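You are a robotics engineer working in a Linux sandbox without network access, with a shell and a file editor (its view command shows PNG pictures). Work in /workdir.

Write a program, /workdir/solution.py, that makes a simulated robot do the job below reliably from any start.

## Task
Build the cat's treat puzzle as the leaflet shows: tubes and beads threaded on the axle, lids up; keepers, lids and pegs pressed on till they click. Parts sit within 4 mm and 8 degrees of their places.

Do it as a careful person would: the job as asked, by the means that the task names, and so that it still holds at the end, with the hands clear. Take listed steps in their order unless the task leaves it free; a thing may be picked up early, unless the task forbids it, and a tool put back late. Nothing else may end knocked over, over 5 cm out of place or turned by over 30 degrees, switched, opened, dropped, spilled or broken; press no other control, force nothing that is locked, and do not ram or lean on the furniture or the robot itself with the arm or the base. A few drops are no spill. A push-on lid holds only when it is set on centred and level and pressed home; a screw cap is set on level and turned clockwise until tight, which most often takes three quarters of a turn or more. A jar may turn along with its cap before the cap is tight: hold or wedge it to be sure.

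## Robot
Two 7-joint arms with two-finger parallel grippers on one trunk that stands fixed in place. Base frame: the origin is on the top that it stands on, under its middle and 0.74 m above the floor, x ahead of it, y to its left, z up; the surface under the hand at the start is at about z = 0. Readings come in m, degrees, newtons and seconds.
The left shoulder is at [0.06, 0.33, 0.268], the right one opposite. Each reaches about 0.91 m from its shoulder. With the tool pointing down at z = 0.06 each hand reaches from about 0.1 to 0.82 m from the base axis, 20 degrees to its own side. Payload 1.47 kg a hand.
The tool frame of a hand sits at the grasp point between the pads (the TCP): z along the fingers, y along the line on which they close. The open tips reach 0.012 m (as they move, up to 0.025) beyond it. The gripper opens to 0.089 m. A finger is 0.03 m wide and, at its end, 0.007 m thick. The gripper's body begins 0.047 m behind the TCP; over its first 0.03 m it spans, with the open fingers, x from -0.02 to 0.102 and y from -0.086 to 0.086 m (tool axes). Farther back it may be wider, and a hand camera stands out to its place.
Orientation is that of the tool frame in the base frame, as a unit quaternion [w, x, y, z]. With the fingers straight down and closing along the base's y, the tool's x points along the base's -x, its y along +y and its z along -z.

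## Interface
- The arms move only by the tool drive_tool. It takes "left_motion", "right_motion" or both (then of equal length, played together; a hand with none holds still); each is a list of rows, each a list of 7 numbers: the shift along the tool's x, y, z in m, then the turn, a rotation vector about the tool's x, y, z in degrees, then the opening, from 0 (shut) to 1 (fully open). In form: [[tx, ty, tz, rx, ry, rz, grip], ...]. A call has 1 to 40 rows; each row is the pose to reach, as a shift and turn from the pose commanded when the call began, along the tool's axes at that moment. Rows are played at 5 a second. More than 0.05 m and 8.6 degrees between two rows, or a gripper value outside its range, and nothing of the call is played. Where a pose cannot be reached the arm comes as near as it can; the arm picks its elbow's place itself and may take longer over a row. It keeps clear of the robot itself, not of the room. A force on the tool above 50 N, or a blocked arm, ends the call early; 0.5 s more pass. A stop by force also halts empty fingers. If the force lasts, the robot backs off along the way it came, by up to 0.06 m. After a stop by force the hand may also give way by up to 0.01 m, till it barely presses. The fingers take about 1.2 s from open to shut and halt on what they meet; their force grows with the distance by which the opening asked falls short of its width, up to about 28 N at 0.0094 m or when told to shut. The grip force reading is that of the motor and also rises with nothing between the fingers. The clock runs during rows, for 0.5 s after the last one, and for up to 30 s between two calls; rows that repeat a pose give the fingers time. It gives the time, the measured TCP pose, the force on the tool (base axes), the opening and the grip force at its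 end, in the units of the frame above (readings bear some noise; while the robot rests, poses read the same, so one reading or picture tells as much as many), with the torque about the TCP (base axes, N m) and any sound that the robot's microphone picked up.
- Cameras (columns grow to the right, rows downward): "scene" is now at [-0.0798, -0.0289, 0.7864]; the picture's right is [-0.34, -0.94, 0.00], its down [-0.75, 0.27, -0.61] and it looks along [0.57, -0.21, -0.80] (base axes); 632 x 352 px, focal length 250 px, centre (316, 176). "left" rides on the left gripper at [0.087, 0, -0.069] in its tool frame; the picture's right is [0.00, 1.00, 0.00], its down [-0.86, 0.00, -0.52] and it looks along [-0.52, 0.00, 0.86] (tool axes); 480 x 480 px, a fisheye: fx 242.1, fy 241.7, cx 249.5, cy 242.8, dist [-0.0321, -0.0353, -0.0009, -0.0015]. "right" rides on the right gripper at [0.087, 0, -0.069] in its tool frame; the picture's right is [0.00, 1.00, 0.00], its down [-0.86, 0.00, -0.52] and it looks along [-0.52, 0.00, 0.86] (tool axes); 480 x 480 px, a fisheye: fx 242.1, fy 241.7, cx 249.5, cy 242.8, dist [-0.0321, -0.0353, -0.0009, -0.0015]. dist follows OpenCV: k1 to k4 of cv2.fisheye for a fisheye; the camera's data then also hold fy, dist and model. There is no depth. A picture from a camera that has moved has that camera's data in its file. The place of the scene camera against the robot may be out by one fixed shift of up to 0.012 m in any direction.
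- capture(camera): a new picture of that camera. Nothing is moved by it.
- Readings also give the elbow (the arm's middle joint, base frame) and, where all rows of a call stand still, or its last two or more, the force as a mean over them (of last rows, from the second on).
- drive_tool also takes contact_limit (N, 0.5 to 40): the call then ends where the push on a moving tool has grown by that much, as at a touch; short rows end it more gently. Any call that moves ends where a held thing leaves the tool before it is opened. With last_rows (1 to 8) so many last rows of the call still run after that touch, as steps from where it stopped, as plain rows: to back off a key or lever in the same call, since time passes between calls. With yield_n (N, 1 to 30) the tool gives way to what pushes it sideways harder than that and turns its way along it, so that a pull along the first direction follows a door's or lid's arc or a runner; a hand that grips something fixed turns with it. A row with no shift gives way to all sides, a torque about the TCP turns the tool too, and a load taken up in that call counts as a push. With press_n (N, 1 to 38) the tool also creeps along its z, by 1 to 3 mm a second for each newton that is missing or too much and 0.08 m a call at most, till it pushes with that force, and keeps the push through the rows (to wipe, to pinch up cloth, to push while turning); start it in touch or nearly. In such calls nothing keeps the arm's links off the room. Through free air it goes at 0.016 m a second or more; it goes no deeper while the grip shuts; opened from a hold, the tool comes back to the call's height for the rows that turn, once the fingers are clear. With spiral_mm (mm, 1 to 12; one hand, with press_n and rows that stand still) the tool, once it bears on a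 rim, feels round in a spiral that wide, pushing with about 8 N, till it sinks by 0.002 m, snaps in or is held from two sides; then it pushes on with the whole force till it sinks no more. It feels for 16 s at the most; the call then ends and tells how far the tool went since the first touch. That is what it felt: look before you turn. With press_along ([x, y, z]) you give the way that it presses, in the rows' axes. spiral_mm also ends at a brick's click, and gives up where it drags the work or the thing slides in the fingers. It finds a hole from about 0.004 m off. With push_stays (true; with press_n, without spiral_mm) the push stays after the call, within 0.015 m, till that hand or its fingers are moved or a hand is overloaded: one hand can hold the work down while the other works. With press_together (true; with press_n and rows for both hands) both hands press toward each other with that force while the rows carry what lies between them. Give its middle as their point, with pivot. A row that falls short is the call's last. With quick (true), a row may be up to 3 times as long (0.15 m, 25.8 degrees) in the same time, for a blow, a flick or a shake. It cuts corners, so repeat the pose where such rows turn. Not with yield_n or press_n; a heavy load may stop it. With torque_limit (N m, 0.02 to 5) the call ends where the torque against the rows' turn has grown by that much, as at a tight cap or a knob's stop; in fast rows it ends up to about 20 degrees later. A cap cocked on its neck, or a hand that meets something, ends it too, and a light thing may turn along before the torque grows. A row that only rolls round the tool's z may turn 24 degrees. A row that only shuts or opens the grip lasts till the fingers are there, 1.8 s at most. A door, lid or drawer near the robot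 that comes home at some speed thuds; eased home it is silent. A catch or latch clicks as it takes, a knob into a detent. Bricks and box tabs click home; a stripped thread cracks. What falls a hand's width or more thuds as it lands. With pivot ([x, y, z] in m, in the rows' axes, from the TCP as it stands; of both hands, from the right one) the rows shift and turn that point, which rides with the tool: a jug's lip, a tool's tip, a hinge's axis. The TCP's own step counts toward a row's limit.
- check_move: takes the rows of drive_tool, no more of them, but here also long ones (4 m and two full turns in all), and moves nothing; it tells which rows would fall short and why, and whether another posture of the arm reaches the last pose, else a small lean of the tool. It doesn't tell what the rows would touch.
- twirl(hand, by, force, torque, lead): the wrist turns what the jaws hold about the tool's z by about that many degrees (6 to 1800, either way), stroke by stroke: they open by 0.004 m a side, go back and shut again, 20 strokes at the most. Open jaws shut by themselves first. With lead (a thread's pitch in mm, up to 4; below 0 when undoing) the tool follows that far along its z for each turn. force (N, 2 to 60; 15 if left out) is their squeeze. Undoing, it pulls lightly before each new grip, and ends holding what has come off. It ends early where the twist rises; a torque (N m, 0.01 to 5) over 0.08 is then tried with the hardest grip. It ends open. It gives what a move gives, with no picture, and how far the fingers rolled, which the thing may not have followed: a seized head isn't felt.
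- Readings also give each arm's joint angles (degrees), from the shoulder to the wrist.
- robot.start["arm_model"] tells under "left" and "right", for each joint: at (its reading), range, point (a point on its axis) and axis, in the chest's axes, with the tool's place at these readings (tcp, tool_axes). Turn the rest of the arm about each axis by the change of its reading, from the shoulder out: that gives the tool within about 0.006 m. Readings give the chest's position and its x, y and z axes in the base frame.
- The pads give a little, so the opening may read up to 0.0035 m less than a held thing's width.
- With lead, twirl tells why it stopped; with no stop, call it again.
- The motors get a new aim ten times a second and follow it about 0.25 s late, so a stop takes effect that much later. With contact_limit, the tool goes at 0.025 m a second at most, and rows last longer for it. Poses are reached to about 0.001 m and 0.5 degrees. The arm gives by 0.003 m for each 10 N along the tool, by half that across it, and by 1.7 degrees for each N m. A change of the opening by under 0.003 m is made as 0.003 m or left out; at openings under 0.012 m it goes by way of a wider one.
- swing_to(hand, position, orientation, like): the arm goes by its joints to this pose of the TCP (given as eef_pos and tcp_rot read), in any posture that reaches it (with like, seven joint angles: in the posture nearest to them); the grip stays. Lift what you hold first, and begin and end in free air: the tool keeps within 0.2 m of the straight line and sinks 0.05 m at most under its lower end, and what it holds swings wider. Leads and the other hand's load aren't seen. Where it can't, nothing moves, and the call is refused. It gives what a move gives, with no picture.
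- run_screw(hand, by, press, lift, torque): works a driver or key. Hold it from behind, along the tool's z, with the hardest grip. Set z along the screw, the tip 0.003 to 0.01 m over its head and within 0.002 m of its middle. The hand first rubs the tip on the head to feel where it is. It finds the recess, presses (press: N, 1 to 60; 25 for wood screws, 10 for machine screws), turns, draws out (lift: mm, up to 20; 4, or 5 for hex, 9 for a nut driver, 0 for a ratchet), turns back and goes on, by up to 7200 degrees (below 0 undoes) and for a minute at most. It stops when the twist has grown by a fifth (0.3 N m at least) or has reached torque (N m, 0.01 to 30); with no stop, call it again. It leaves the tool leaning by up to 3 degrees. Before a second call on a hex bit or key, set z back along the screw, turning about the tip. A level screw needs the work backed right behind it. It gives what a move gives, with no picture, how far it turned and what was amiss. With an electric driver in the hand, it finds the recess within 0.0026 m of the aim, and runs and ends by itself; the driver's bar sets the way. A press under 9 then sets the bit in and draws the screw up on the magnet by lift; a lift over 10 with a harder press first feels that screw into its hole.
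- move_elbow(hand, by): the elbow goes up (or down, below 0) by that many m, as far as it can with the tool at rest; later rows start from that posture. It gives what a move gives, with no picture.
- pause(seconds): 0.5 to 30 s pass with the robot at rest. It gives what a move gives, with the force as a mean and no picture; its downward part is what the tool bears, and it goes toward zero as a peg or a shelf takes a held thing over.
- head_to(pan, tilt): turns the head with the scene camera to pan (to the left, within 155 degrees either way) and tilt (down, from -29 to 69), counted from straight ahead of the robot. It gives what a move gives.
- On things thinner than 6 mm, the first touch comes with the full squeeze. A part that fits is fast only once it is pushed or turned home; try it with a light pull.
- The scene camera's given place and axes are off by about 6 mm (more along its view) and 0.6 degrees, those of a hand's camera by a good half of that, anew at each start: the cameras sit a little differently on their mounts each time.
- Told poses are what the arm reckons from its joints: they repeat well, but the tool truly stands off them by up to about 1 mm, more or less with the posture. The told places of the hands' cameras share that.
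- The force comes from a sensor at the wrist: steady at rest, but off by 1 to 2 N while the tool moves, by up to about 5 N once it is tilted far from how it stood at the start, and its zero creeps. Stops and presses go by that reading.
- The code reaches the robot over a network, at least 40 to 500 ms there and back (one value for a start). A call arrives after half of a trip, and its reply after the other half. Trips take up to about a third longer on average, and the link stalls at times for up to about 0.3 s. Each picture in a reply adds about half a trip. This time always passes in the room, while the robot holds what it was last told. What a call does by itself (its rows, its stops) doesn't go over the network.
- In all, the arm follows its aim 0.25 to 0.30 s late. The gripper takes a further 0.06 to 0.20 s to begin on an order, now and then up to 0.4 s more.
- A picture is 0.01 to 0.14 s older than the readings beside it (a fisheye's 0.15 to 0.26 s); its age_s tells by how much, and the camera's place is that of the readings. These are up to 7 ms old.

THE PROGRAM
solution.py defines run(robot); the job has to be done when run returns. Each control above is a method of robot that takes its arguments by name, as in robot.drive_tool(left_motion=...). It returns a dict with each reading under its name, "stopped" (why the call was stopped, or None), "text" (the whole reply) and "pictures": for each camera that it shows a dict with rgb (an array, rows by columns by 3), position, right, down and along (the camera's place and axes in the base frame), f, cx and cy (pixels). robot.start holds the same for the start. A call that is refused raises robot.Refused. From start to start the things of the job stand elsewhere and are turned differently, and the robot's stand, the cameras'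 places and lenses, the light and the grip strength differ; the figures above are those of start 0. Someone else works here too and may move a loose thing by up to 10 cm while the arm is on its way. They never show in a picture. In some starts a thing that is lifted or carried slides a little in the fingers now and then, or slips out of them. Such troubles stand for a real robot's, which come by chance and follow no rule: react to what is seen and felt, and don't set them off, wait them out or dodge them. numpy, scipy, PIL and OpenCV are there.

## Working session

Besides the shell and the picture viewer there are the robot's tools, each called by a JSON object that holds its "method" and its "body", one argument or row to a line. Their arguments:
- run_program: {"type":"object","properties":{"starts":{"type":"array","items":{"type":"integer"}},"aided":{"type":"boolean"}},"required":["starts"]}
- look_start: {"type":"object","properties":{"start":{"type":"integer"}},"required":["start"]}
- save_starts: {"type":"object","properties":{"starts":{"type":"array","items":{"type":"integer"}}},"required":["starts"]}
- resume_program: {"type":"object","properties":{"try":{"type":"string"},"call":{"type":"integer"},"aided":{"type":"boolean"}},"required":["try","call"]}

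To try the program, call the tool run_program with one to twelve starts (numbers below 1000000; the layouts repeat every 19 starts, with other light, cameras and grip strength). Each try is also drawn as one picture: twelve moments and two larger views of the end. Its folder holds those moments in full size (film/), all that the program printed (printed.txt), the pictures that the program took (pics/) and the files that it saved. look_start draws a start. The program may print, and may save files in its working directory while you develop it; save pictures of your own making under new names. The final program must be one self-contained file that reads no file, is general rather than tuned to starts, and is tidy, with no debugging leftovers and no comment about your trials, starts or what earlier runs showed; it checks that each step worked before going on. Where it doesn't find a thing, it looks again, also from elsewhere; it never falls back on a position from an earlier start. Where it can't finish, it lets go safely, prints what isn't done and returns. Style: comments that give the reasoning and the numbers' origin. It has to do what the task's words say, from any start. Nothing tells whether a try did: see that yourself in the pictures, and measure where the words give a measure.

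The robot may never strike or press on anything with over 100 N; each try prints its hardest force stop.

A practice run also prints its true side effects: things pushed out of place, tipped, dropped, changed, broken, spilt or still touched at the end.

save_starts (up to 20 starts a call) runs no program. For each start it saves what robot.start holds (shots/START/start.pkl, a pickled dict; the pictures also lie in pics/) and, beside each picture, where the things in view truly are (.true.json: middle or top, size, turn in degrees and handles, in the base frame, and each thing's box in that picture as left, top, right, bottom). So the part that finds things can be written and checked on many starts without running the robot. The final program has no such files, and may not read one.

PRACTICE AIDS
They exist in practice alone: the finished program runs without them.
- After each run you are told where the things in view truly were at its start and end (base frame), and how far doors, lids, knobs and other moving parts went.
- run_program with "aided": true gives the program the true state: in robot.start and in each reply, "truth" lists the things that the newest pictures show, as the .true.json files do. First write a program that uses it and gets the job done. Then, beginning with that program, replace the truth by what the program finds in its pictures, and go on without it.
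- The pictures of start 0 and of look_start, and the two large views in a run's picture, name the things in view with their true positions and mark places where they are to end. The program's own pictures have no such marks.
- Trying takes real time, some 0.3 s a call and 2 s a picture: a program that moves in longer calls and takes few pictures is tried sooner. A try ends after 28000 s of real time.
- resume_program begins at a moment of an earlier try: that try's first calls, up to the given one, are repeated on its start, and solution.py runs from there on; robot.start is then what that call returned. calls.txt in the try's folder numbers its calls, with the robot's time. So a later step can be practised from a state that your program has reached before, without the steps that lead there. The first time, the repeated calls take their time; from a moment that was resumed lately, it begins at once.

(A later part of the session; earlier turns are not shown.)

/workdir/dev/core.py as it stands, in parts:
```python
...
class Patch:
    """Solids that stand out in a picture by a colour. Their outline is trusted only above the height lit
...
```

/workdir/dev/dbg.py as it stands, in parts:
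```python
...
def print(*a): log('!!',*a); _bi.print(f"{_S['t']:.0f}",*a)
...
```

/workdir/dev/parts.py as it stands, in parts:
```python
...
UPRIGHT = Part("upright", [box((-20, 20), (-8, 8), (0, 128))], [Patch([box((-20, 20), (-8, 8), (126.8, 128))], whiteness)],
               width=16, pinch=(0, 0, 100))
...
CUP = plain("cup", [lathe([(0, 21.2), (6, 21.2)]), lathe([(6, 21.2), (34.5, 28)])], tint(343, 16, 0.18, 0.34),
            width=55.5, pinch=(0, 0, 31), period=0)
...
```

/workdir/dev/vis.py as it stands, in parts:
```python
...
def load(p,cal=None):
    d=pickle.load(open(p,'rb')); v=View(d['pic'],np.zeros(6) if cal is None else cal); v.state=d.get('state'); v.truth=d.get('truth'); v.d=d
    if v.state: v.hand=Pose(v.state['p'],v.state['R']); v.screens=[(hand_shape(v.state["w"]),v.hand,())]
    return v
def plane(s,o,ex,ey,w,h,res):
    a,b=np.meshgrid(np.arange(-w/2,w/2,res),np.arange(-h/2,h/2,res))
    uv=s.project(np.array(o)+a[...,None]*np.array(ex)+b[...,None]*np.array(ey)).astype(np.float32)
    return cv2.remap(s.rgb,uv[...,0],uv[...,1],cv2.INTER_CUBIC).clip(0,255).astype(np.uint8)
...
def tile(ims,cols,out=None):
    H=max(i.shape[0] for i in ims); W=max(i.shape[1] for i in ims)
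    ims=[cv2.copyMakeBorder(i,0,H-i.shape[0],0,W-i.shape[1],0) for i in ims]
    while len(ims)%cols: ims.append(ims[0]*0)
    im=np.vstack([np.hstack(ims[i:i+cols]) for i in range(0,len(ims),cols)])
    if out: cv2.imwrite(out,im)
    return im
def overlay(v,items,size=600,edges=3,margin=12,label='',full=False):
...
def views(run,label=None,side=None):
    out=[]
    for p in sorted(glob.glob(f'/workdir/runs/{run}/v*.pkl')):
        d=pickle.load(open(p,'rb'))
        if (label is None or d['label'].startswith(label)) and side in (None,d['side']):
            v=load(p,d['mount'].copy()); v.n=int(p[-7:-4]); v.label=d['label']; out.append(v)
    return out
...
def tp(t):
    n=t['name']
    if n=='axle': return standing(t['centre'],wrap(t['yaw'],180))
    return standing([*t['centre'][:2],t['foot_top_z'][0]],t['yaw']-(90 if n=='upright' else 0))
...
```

View /workdir/runs/010_start4/film.png

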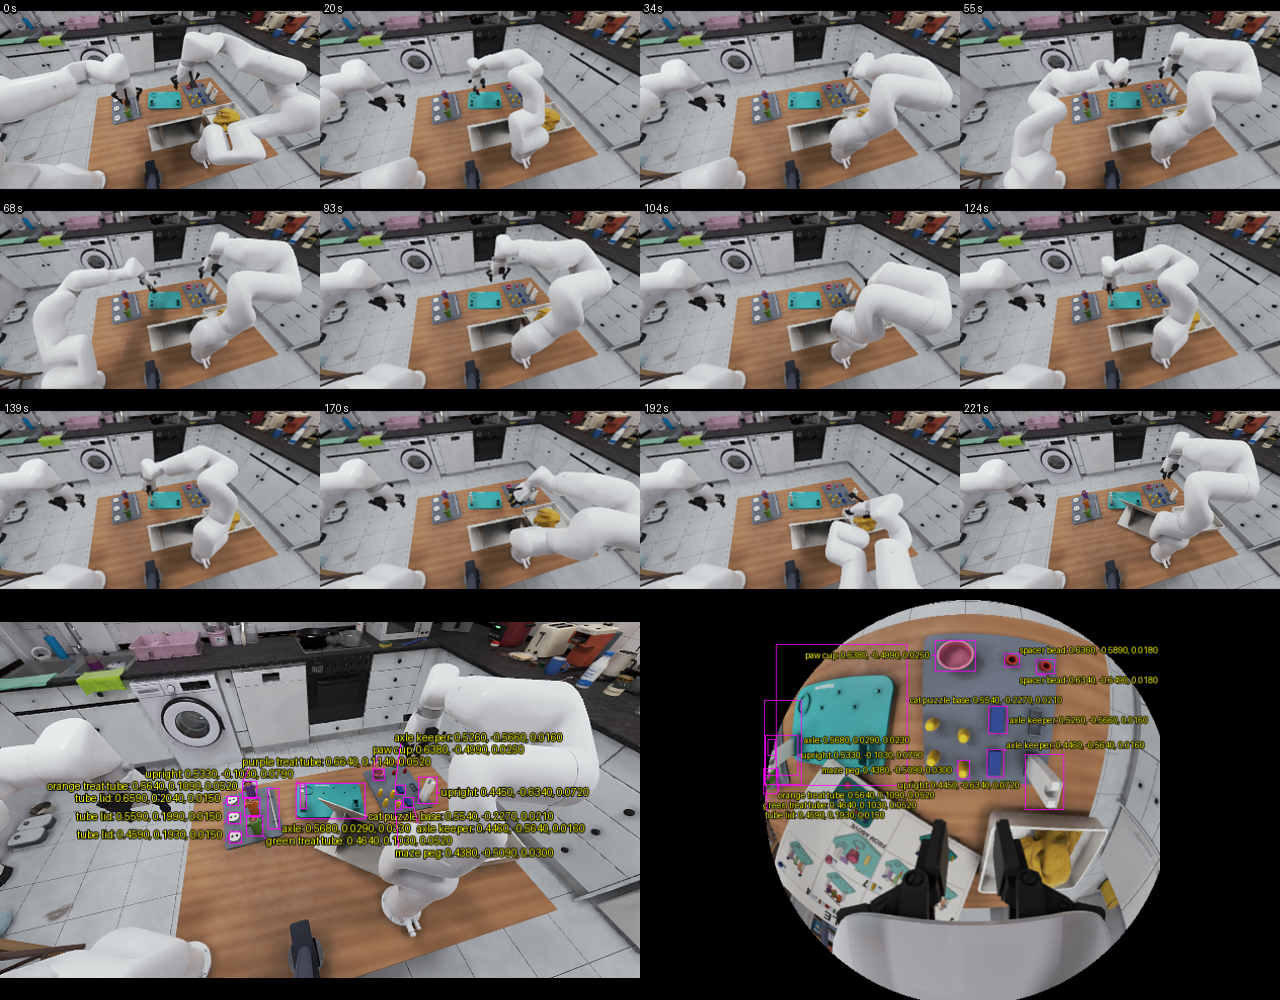

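```bash
cd /workdir/dev; cat > t9.py <<'E'
from vis import *
ims=[]
FULL=Patch(UPRIGHT.solids,whiteness)
for r in (1,4,7):
    V=[v for v in views(f'010_start{r}',side='right') if 'survey' in v.label][:2]
    for v in V:
        U=[tp(t) for t in v.truth if t['name']=='upright']; ims.append(overlay(v,[(FULL,u) for u in U],330,label=str(r)))
        ims.append(overlay(v,[(CUP.patches[0],tp(t)) for t in v.truth if t['name']=='paw cup'],330))
V=views('010_start4',side='right')
for v in V:
    if 'pocket' in v.label or 'carry' in v.label or 'approach' in v.label:
        if len(ims)<16 and v.n>20: ims.append(overlay(v,[],330,label=v.label[:12]))
tile(ims,4,'../v/a.png')
E
python t9.py
```

```text
(no output)
```

View /workdir/v/a.png

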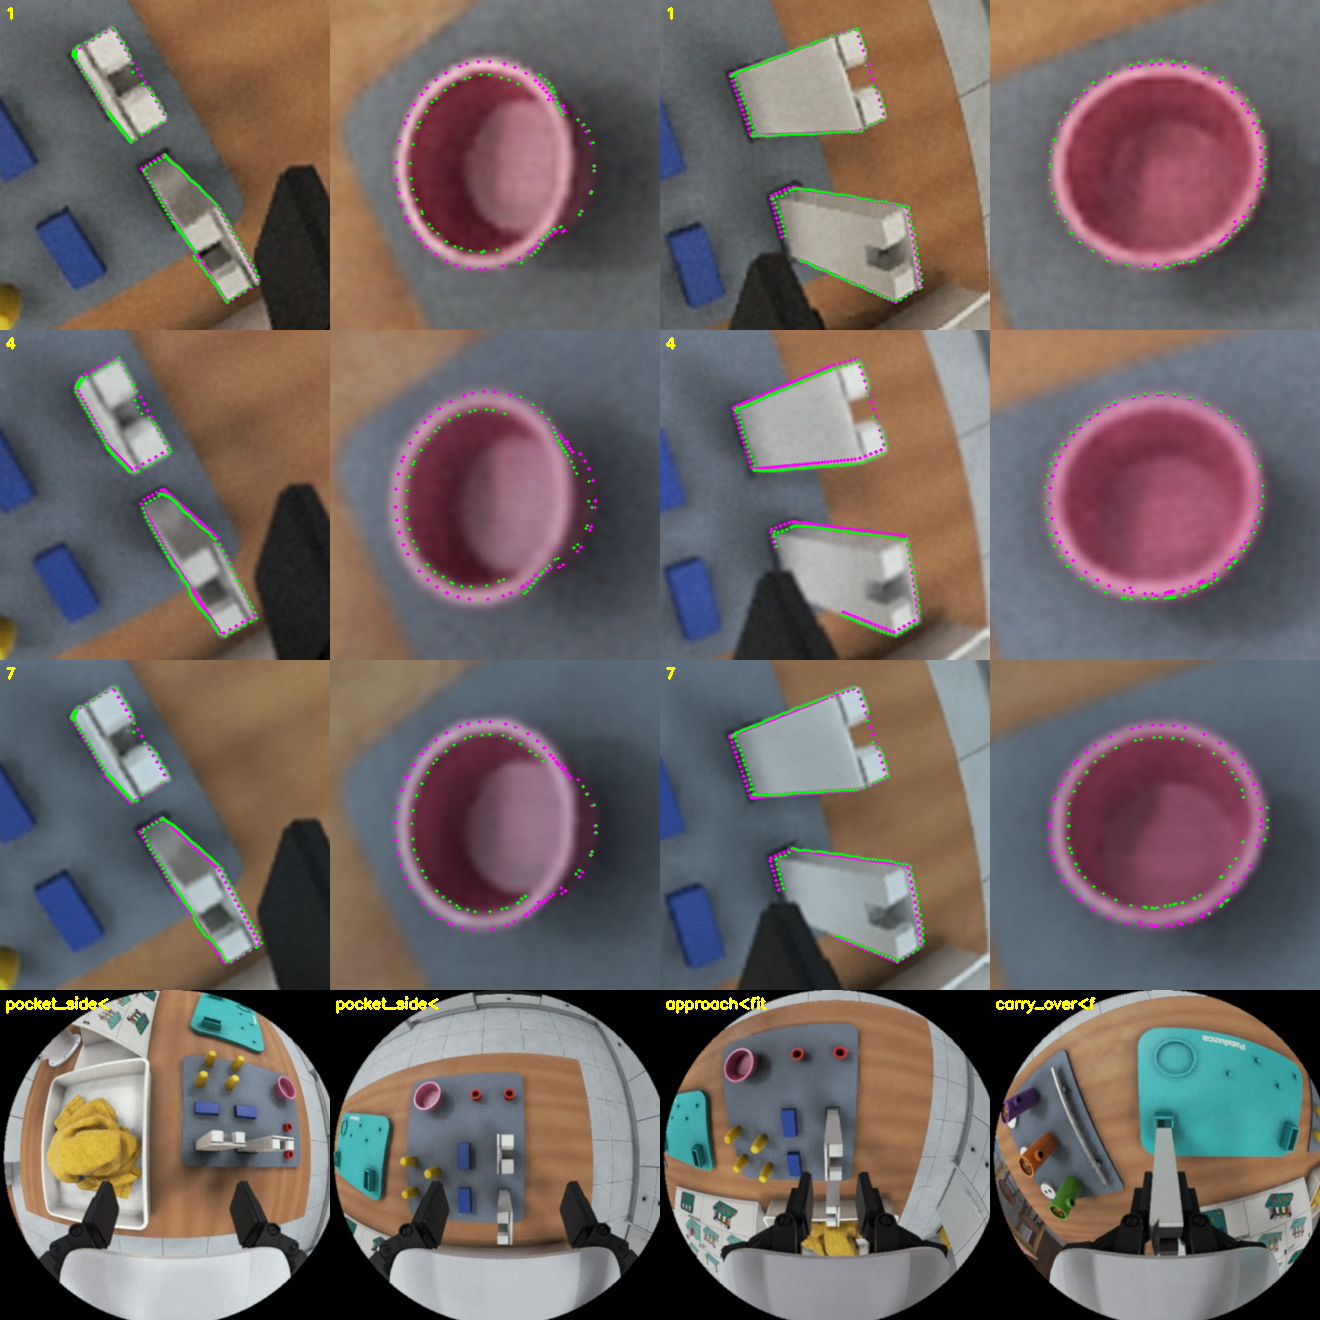

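```bash
cd /workdir/dev; cat > t9.py <<'E'
from vis import *
ims=[]
def top(v,z,label):
    im=plane(v,(0.25,-0.35,z),-Y,-X,0.9,0.44,0.002)[:,:,::-1].copy()
    for x in np.arange(0.1,0.45,0.1):
        r=int((0.47-x)/0.002); cv2.line(im,(0,r),(450,r),(0,0,255),1); cv2.putText(im,f'{x:.1f}',(0,r-2),0,0.4,(0,255,255))
    for y in np.arange(0,-0.8,-0.1):
        c=int((0.1-y)/0.002); cv2.line(im,(c,0),(c,8),(0,0,255),1); cv2.putText(im,f'{y:.1f}',(c-10,20),0,0.35,(0,255,255))
    cv2.putText(im,label,(380,210),0,0.5,(0,255,255),2); ims.append(im)
for r in ('010_start1','010_start4','010_start7','009_start2','009_start3'):
    v=views(r,side='right')[0]; top(v,0,r[-1]+' z0')
for r in ('010_start1','010_start4','010_start7'):
    v=views(r,side='right')[1]; top(v,0,r[-1]+' z0')
for n in (0,5,6,8,9,10,11,12,13,14,15,16,17,18,1,4):
    im=cv2.imread(f'../shots/{n}/pics/000_scene.png')[120:340,160:610].copy(); cv2.putText(im,str(n),(380,210),0,0.5,(0,255,255),2); ims.append(im)
tile(ims,4,'../v/a.png')
E
python t9.py; tail -3 ../runs/010_start1/log.txt; python -c "
import pickle;d=pickle.load(open('/workdir/runs/010_start1/v012.pkl','rb'));print(d['state'])"
```

```text
<run_path>.Mishap: the left arm fell short

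    70 c32 !! end 32 calls 12 pics
{'p': array([ 0.5612, -0.1469,  0.1175]), 'R': array([[ 0.5987855 ,  0.76972559, -0.22131074],
       [ 0.72420292, -0.63836173, -0.26081493],
       [-0.34203223, -0.00410168, -0.93967927]]), 'w': 0.0888}
```

View /workdir/v/a.png

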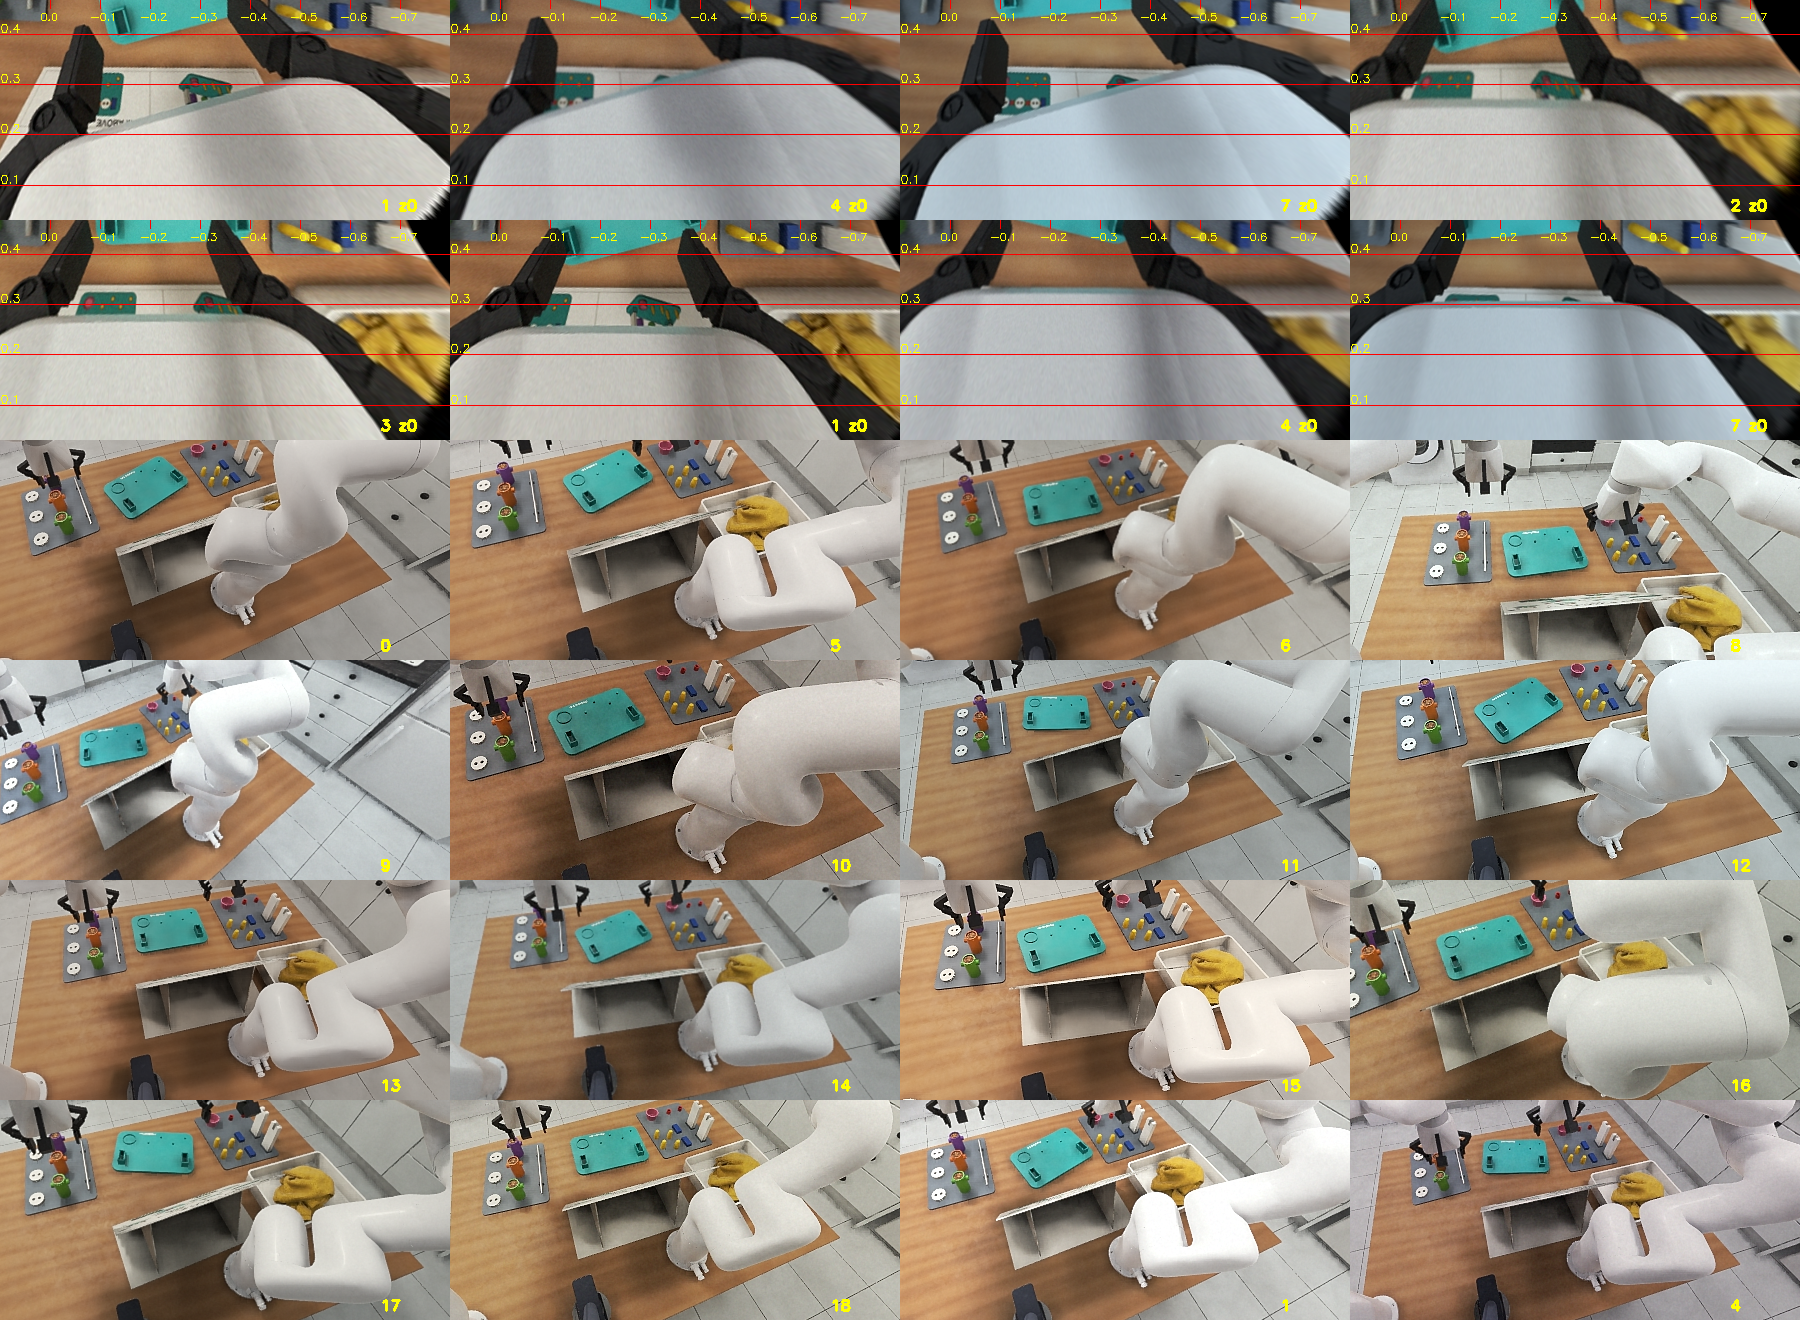

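```bash
cd /workdir/dev; ls; cat mk.sh; wc -l core.py parts.py motion.py job.py dbg.py; cat core.py
```

```text
cal0.npy
core.py
core_old.py
dbg.py
e1.py
e2.py
e3.py
e4.py
e5.py
fake.py
hook.py
job.py
kin.py
lib0.py
mk.sh
mont.py
motion.py
old
parts.py
t1.py
t2.py
t3.py
t4.py
t5.py
t6.py
t7.py
t8.py
t9.py
vis.py
#!/bin/bash
# mk.sh [extra files]: dev build
cd /workdir/dev; cat core.py parts.py motion.py job.py dbg.py "$@" > ../solution.py; python -m py_compile ../solution.py && python -m pyflakes ../solution.py 2>/dev/null | head; wc -l ../solution.py
  358 core.py
   93 parts.py
  183 motion.py
  594 job.py
   93 dbg.py
 1321 total
import numpy as np
import cv2
from scipy.spatial import ConvexHull
from scipy.spatial.transform import Rotation

MM = 0.001
X, Y, Z = np.eye(3)


# ---------------------------------------------------------------- geometry

def turn(axis, degrees):
    return Rotation.from_rotvec(np.asarray(axis) * np.radians(degrees)).as_matrix()


def nearest_rotation(m):
    u, _, v = np.linalg.svd(m)
    return u @ v


def wrap(degrees, period=360.0):
    return (degrees + period / 2) % period - period / 2


def unit(v):
    return v / np.linalg.norm(v, axis=-1, keepdims=True)


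class Pose:
    """A rigid placement. a * b composes two; a * points places points."""

    def __init__(self, p=(0, 0, 0), R=np.eye(3)):
        self.p, self.R = np.array(p, float), np.array(R, float)

    def __mul__(self, other):
        if isinstance(other, Pose):
            return Pose(self.p + self.R @ other.p, self.R @ other.R)
        return np.asarray(other, float) @ self.R.T + self.p

    def inverse(self):
        return Pose(-self.R.T @ self.p, self.R.T)

    def shifted(self, by):
        return Pose(self.p + by, self.R)

    def nudged(self, six):
        """Shifted and turned (rotation vector, radians) in its own axes."""
        return self * Pose(six[:3], Rotation.from_rotvec(six[3:]).as_matrix())

    @property
    def yaw(self):
        return np.degrees(np.arctan2(self.R[1, 0], self.R[0, 0]))

    @property
    def tilt(self):
        return np.degrees(np.arccos(np.clip(self.R[2, 2], -1, 1)))


def standing(p, yaw=0.0):
    return Pose(p, turn(Z, yaw))


class Solid:
    """A convex piece of a part, from its corner points in mm."""

    def __init__(self, corners):
        self.corners = np.array(corners, float) * MM
        hull = ConvexHull(self.corners)
        self.faces = hull.equations
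        self.planes = np.unique(self.faces.round(7), axis=0)
        edges = [(i, j, *np.delete(hull.simplices[i], k))
                 for i, beside in enumerate(hull.neighbors) for k, j in enumerate(beside)
                 if i < j and self.faces[i, :3] @ self.faces[j, :3] < 0.99999]
        self.edges = np.array(edges)
        self.skin = np.vstack([np.linspace(a, b, int(np.linalg.norm(b - a) / 0.006) + 2)
                               for a, b in self.corners[self.edges[:, 2:]]])

    def rim(self, eye, spacing):
        """Points on the outline as seen from eye, and the way out of it at each."""
        facing = self.faces[:, :3] @ eye + self.faces[:, 3] > 0
        edges = self.edges[facing[self.edges[:, 0]] != facing[self.edges[:, 1]]]
        a, b = self.corners[edges[:, 2]], self.corners[edges[:, 3]]
        out = unit(np.cross(a - eye, b - a))
        out *= np.sign(((a - self.corners.mean(0)) * out).sum(1))[:, None]
        length = np.linalg.norm(b - a, axis=1)
        end = np.cumsum(length)
        at = np.arange(spacing / 2, length.sum(), spacing)
        i = np.searchsorted(end, at)
        return b[i] + (a - b)[i] * ((end[i] - at) / length[i])[:, None], out[i]

    def blocks(self, eye, points, reach=np.inf):
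        """Which lines of sight from eye through points meet the solid (reach 1: before the point)."""
        height = self.planes[:, :3] @ eye + self.planes[:, 3]
        rate = (points - eye) @ self.planes[:, :3].T + 1e-12
        t = -height / rate
        enter = np.where(rate < 0, t, 0).max(1, initial=0)
        leave = np.where(rate > 0, t, reach).min(1, initial=reach)
        return enter < leave

    def distance(self, points):
        """How far the points lie outside the solid, at least; below 0 inside it."""
        return (points @ self.planes[:, :3].T + self.planes[:, 3]).max(-1)


def box(x, y, z):
    return Solid([(a, b, c) for a in x for b in y for c in z])


def lathe(profile, axis=2, at=(0, 0, 0)):
    """A round solid from (place along the axis, radius) pairs."""
    a = np.radians(np.arange(0, 360, 10))
    rings = np.vstack([np.c_[r * np.cos(a), r * np.sin(a), np.full(len(a), h)] for h, r in profile])
    return Solid(np.roll(rings, axis - 2, axis=1) + at)


def slab(x, y, profile):
    """A plate with rounded corners, centred at plus and minus x and y, from (height, radius) pairs."""
    a = np.radians(np.linspace(0, 90, 10))
    return Solid([(i * (x + r * c), j * (y + r * s), h)
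                  for c, s in zip(np.cos(a), np.sin(a)) for i in (-1, 1) for j in (-1, 1) for h, r in profile])


# ---------------------------------------------------------------- pictures

class View:
    """A hand camera's fisheye picture. mount corrects the camera's told place."""

    def __init__(self, picture, mount):
        self.rgb = picture["rgb"].astype(np.float32)
        axes = np.array([picture["right"], picture["down"], picture["along"]]).T
        self.told = Pose(picture["position"], nearest_rotation(axes))
        self.focal = np.array([picture["f"], picture["fy"]])
        self.centre = np.array([picture["cx"], picture["cy"]])
        self.lens = np.r_[picture["dist"][::-1], 1.0]
        self.mount = mount
        self.screens = []

    @property
    def eye(self):
        return self.told.nudged(self.mount)

    def project(self, points, eye=None):
        q = (eye or self.eye).inverse() * points
        side = np.hypot(q[..., 0], q[..., 1]) + 1e-12
        angle = np.minimum(np.arctan2(side, q[..., 2]), 1.4)
        return q[..., :2] * (angle * np.polyval(self.lens, angle ** 2) / side)[..., None] * self.focal + self.centre

    def rays(self, pixels):
        q = (np.asarray(pixels, float) - self.centre) / self.focal
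        bent = np.hypot(q[..., 0], q[..., 1]) + 1e-12
        angle = bent
        for _ in range(10):
            angle = bent / np.polyval(self.lens, np.minimum(angle, 1.4) ** 2)
        return np.concatenate([q * (np.sin(angle) / bent)[..., None], np.cos(angle)[..., None]], -1) @ self.eye.R.T

    def at_height(self, pixels, z):
        rays, eye = self.rays(pixels), self.eye.p
        return eye + rays * ((z - eye[2]) / np.minimum(rays[..., 2], -1e-3))[..., None]

    def sample(self, pixels):
        p = pixels.astype(np.float32).reshape(len(pixels), -1, 2)
        return cv2.remap(self.rgb, p[..., 0], p[..., 1], cv2.INTER_LINEAR).reshape(*pixels.shape[:-1], 3)

    def shows(self, points, patch):
        """Which points lie inside the picture's circle, and not behind the hand or a part of another kind."""
        eye = self.eye
        pixels = self.project(points, eye)
        shown = (np.linalg.norm(pixels - self.centre, axis=1) < 232) & (abs(pixels - 239.5) < 235).all(1)
        for solids, pose, patches in self.screens:
            back = pose.inverse()
            for solid in () if patch in patches else solids:
                shown &= ~solid.blocks(back * eye.p, back * points, 1.0)
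        return shown


def hsv(rgb):
    h = cv2.cvtColor(rgb.reshape(-1, 1, 3) / np.float32(255), cv2.COLOR_RGB2HSV).reshape(rgb.shape)
    return h[..., 0], h[..., 1], h[..., 2]


def ramp(x, low, high):
    return np.clip((x - low) / (high - low), 0, 1)


def tint(hue, spread, pale, deep):
    """A soft test for a colour: hue within spread degrees, saturation from pale (0) to deep (1), not black."""
    def test(rgb):
        h, s, v = hsv(rgb)
        return ramp(abs(wrap(h - hue)), spread + 5, spread - 5) * ramp(s, pale, deep) * ramp(v, 0.05, 0.11)
    return test


def whiteness(rgb):
    """Rises by 1 from the grey mat to white plastic, which is about 1.7 times as bright in any light."""
    return np.log(np.maximum(rgb.min(-1), 50)) / np.log(1.7)


def darkness(rgb):
    return -np.log(np.maximum(rgb.max(-1), 15))


def greyness(rgb):
    """Rises by about 1 from the wooden top to steel, whatever the colour of the light."""
    return np.log((rgb[..., 2] + 10) / (rgb[..., 0] + 10)) / 0.6


class Patch:
    """Solids that stand out in a picture by a colour. Their outline is trusted only above the height lit
    and where the solids in covers don't hide it."""

    def __init__(self, solids, colour, lit=-np.inf, covers=()):
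        self.solids, self.colour, self.lit, self.covers = solids, colour, lit * MM, covers
        self.corners = np.vstack([solid.corners for solid in solids])
        self.middle = (self.corners.min(0) + self.corners.max(0)) / 2

    def outline(self, view, pose):
        """Points of the outline in the part's frame, their pixels and the outward normals there."""
        eye = pose.inverse() * view.eye.p
        spacing = 2.5 * np.linalg.norm(eye - self.middle) / view.focal[0]
        points, outs = [], []
        for solid in self.solids:
            p, out = solid.rim(eye, spacing)
            free = p[:, 2] > self.lit
            for other in self.solids:
                if other is not solid:
                    free &= ~other.blocks(eye, p + out * spacing * 0.4)
            for other in self.covers:
                free &= ~other.blocks(eye, p, 1.0)
            points.append(p[free])
            outs.append(out[free])
        points, outs = np.vstack(points), np.vstack(outs)
        shown = view.shows(pose * points, self)
        points, outs = points[shown], outs[shown]
        pixels = view.project(pose * points)
        along = view.project(pose * (points + 1e-4 * unit(np.cross(points - eye, outs)))) - pixels
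        normals = unit(along[:, ::-1] * (1, -1))
        normals *= np.sign(((view.project(pose * (points + 1e-4 * outs)) - pixels) * normals).sum(1))[:, None]
        return points, pixels, normals

    def edges(self, view, pose, reach):
        """Where the picture shows the outline, searched reach pixels to either side of the model's."""
        points, pixels, normals = self.outline(view, pose)
        if not len(points):
            return points, pixels, normals, 0
        steps = np.arange(-reach - 4, reach + 4.1, 0.5)
        line = pixels[:, None] + normals[:, None] * steps[:, None]
        aside = normals[:, None, ::-1] * (0.8, -0.8)
        strip = (view.sample(line - aside) + view.sample(line) + view.sample(line + aside)) / 3
        window = np.lib.stride_tricks.sliding_window_view
        own = window(self.colour(strip), 17, axis=1)
        colours = window(strip, 17, axis=1)
        change = np.linalg.norm(colours[..., 5:8].mean(-1) - colours[..., 9:12].mean(-1), axis=-1)
        drop = own[..., 3:7].mean(-1) - own[..., 10:14].mean(-1)
        merit = drop * np.sqrt(change) * (1 - 0.4 * (steps[8:-8] / reach) ** 2)
        rows, best = np.arange(len(points)), merit.argmax(1)
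        # Blur mixes the colours of both sides; the edge lies where the mix is even.
        profile = colours[rows, best]
        inner, outer = profile[..., 3:6].mean(-1), profile[..., 11:14].mean(-1)
        span = inner - outer
        share = ((profile[..., 5:12] - outer[..., None]) * span[..., None]).sum(1) / ((span ** 2).sum(1)[:, None] + 1)
        offset = steps[8:-8][best] + 0.5 * np.clip(share, -0.2, 1.2).sum(1) - 1.75
        seen = (drop[rows, best] > 0.3) & (np.linalg.norm(span, axis=1) > 12)
        return points[seen], (pixels + normals * offset[:, None])[seen], normals[seen], len(points)


def fit(arrange, count, reaches):
    """Lay outlines on the pictures' edges. arrange(u) gives (patch, view, pose) triples for count unknowns,
    each scaled so that 1 is a likely error. Returns u and the share of the outlines that then lies on edges."""
    u = np.zeros(count)
    for reach in reaches:
        found = [patch.edges(view, pose, reach) for patch, view, pose in arrange(u)]

        def misses(u):
            return np.concatenate([((view.project(pose * points) - pixels) * normals).sum(1)
                                   for (_, view, pose), (points, pixels, normals, _) in zip(arrange(u), found)])
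        for _ in range(4):
            miss = misses(u)
            rates = np.array([misses(u + 1e-3 * e) - miss for e in np.eye(count)]) / 1e-3
            weighted = rates / (1 + (4 * miss / reach) ** 2)
            # Errors of 0.3 px that run alike along an edge: all points together count as some 30.
            doubt = 0.3 ** 2 * max(len(miss) / 30, 1)
            u = u - np.linalg.solve(weighted @ rates.T + doubt * np.eye(count), weighted @ miss + doubt * u)
    return u, (abs(misses(u)) < 1).sum() / max(sum(edges[3] for edges in found), 12)


def refine(patches, views, pose, slack, frame=None, reaches=(7, 3, 2)):
    """The pose that fits best and how well. slack: likely errors in mm and degrees along and about
    the axes of frame, by default the room's axes at the part's middle."""
    frame = frame or Pose(pose * patches[0].middle)
    ways = np.diag(np.r_[np.multiply(slack[:3], MM), np.radians(slack[3:])])[np.flatnonzero(slack)]
    within = frame.inverse() * pose

    def placed(u):
        return frame.nudged(u @ ways) * within

    def arrange(u):
        there = placed(u)
        return [(patch, view, there) for view in views for patch in patches]
    u, match = fit(arrange, len(ways), reaches)
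    return placed(u), match


def search(patch, views, around, radius, shapes, count):
    """The count likeliest places within radius of around. shapes are poses at x = y = 0 to be tried.
    A place is likely where the part's colour fills its level cuts and stops outside them on all four sides."""
    size = np.linalg.norm(np.ptp(patch.corners, axis=0))
    cell = np.clip(size / 50, 0.0015, 0.003)

    def grid(half, z):
        line = np.arange(-round(half / cell), round(half / cell) + 1) * cell
        return np.stack(np.broadcast_arrays(line[:, None], line, z), -1)
    middle = np.r_[around[:2], 0]
    places = grid(radius + size / 2, 0) + middle
    layers, best, choice = {}, np.full(places.shape[:2], -np.inf), np.zeros(places.shape[:2], int)
    for k, shape in enumerate(shapes):
        heights = (shape * patch.corners[patch.corners[:, 2] > patch.lit])[:, 2]
        contrasts = []
        for z in np.unique((heights.min() + np.ptp(heights) * np.array([0.2, 0.5, 0.8])).round(3)):
            if z not in layers:
                layers[z] = np.min([patch.colour(view.sample(view.project(places + z * Z))) for view in views], 0)
            cut = grid(size / 2 + 3 * cell, z)
            inside = np.any([solid.distance(shape.inverse() * cut) < 0 for solid in patch.solids], 0).astype(np.uint8)
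            if inside.any():
                beside = cv2.dilate(inside, np.ones((5, 5))) > inside
                level = cut[..., :2] @ turn(Z, shape.yaw)[:2, :2]
                a, b = np.moveaxis(level / (abs(level[inside > 0]).max(0) + cell), -1, 0)
                sides = [beside & side for side in (a >= abs(b), -a >= abs(b), b > abs(a), -b > abs(a))]
                contrasts.append([cv2.filter2D(layers[z], -1, inside / inside.sum() - side / max(side.sum(), 1))
                                  for side in sides])
        score = 1 - np.exp(-3 * np.mean(contrasts, 0)).mean(0)
        choice[score > best] = k
        best = np.maximum(best, score)
    peaks = (best == cv2.dilate(best, np.ones((9, 9)))) & (best > 0.1) & (np.linalg.norm(places - middle, axis=-1) < radius)
    order = np.argsort(-best[peaks])[:count]
    return [shapes[k].shifted(p) for k, p in zip(choice[peaks][order], places[peaks][order])]


def trace(views, around, radius, yaws, cell):
    """The axle by its highlight, a bright line 235 mm long at the height of around.
    Returns its pose and how well the line shows (about 1 for the axle)."""
    length, flank = int(0.235 / cell) | 1, round(0.0075 / cell)
    along = np.arange(-round(radius / cell) - length // 2, round(radius / cell) + length // 2 + 1) * cell
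    across = np.arange(-round(radius / cell) - flank, round(radius / cell) + flank + 1) * cell
    level = np.stack(np.broadcast_arrays(along, across[:, None], 0.0), -1)
    best = None, -np.inf
    for yaw in yaws:
        places = standing(around, yaw) * level
        ridges = []
        for view in views:
            bright = cv2.blur(whiteness(view.sample(view.project(places))), (3, int(0.004 / cell) | 1))
            ridges.append(bright[flank:-flank] - np.maximum(bright[2 * flank:], bright[:-2 * flank]))
        # The cap keeps the brightest stretch from outvoting the dimmer ends; the near end, to be gripped, counts most.
        ridge = np.tanh(np.maximum(np.min(ridges, 0), 0) / 0.35)
        score = cv2.filter2D(ridge, -1, np.linspace(1.3, 0.7, length)[None] / length)[:, length // 2:-(length // 2)]
        i, j = np.unravel_index(score.argmax(), score.shape)
        if score[i, j] > best[1]:
            best = standing(places[i + flank, j + length // 2], yaw), score[i, j]
    return best[0], min(best[1] / 0.7, 1.5)
```

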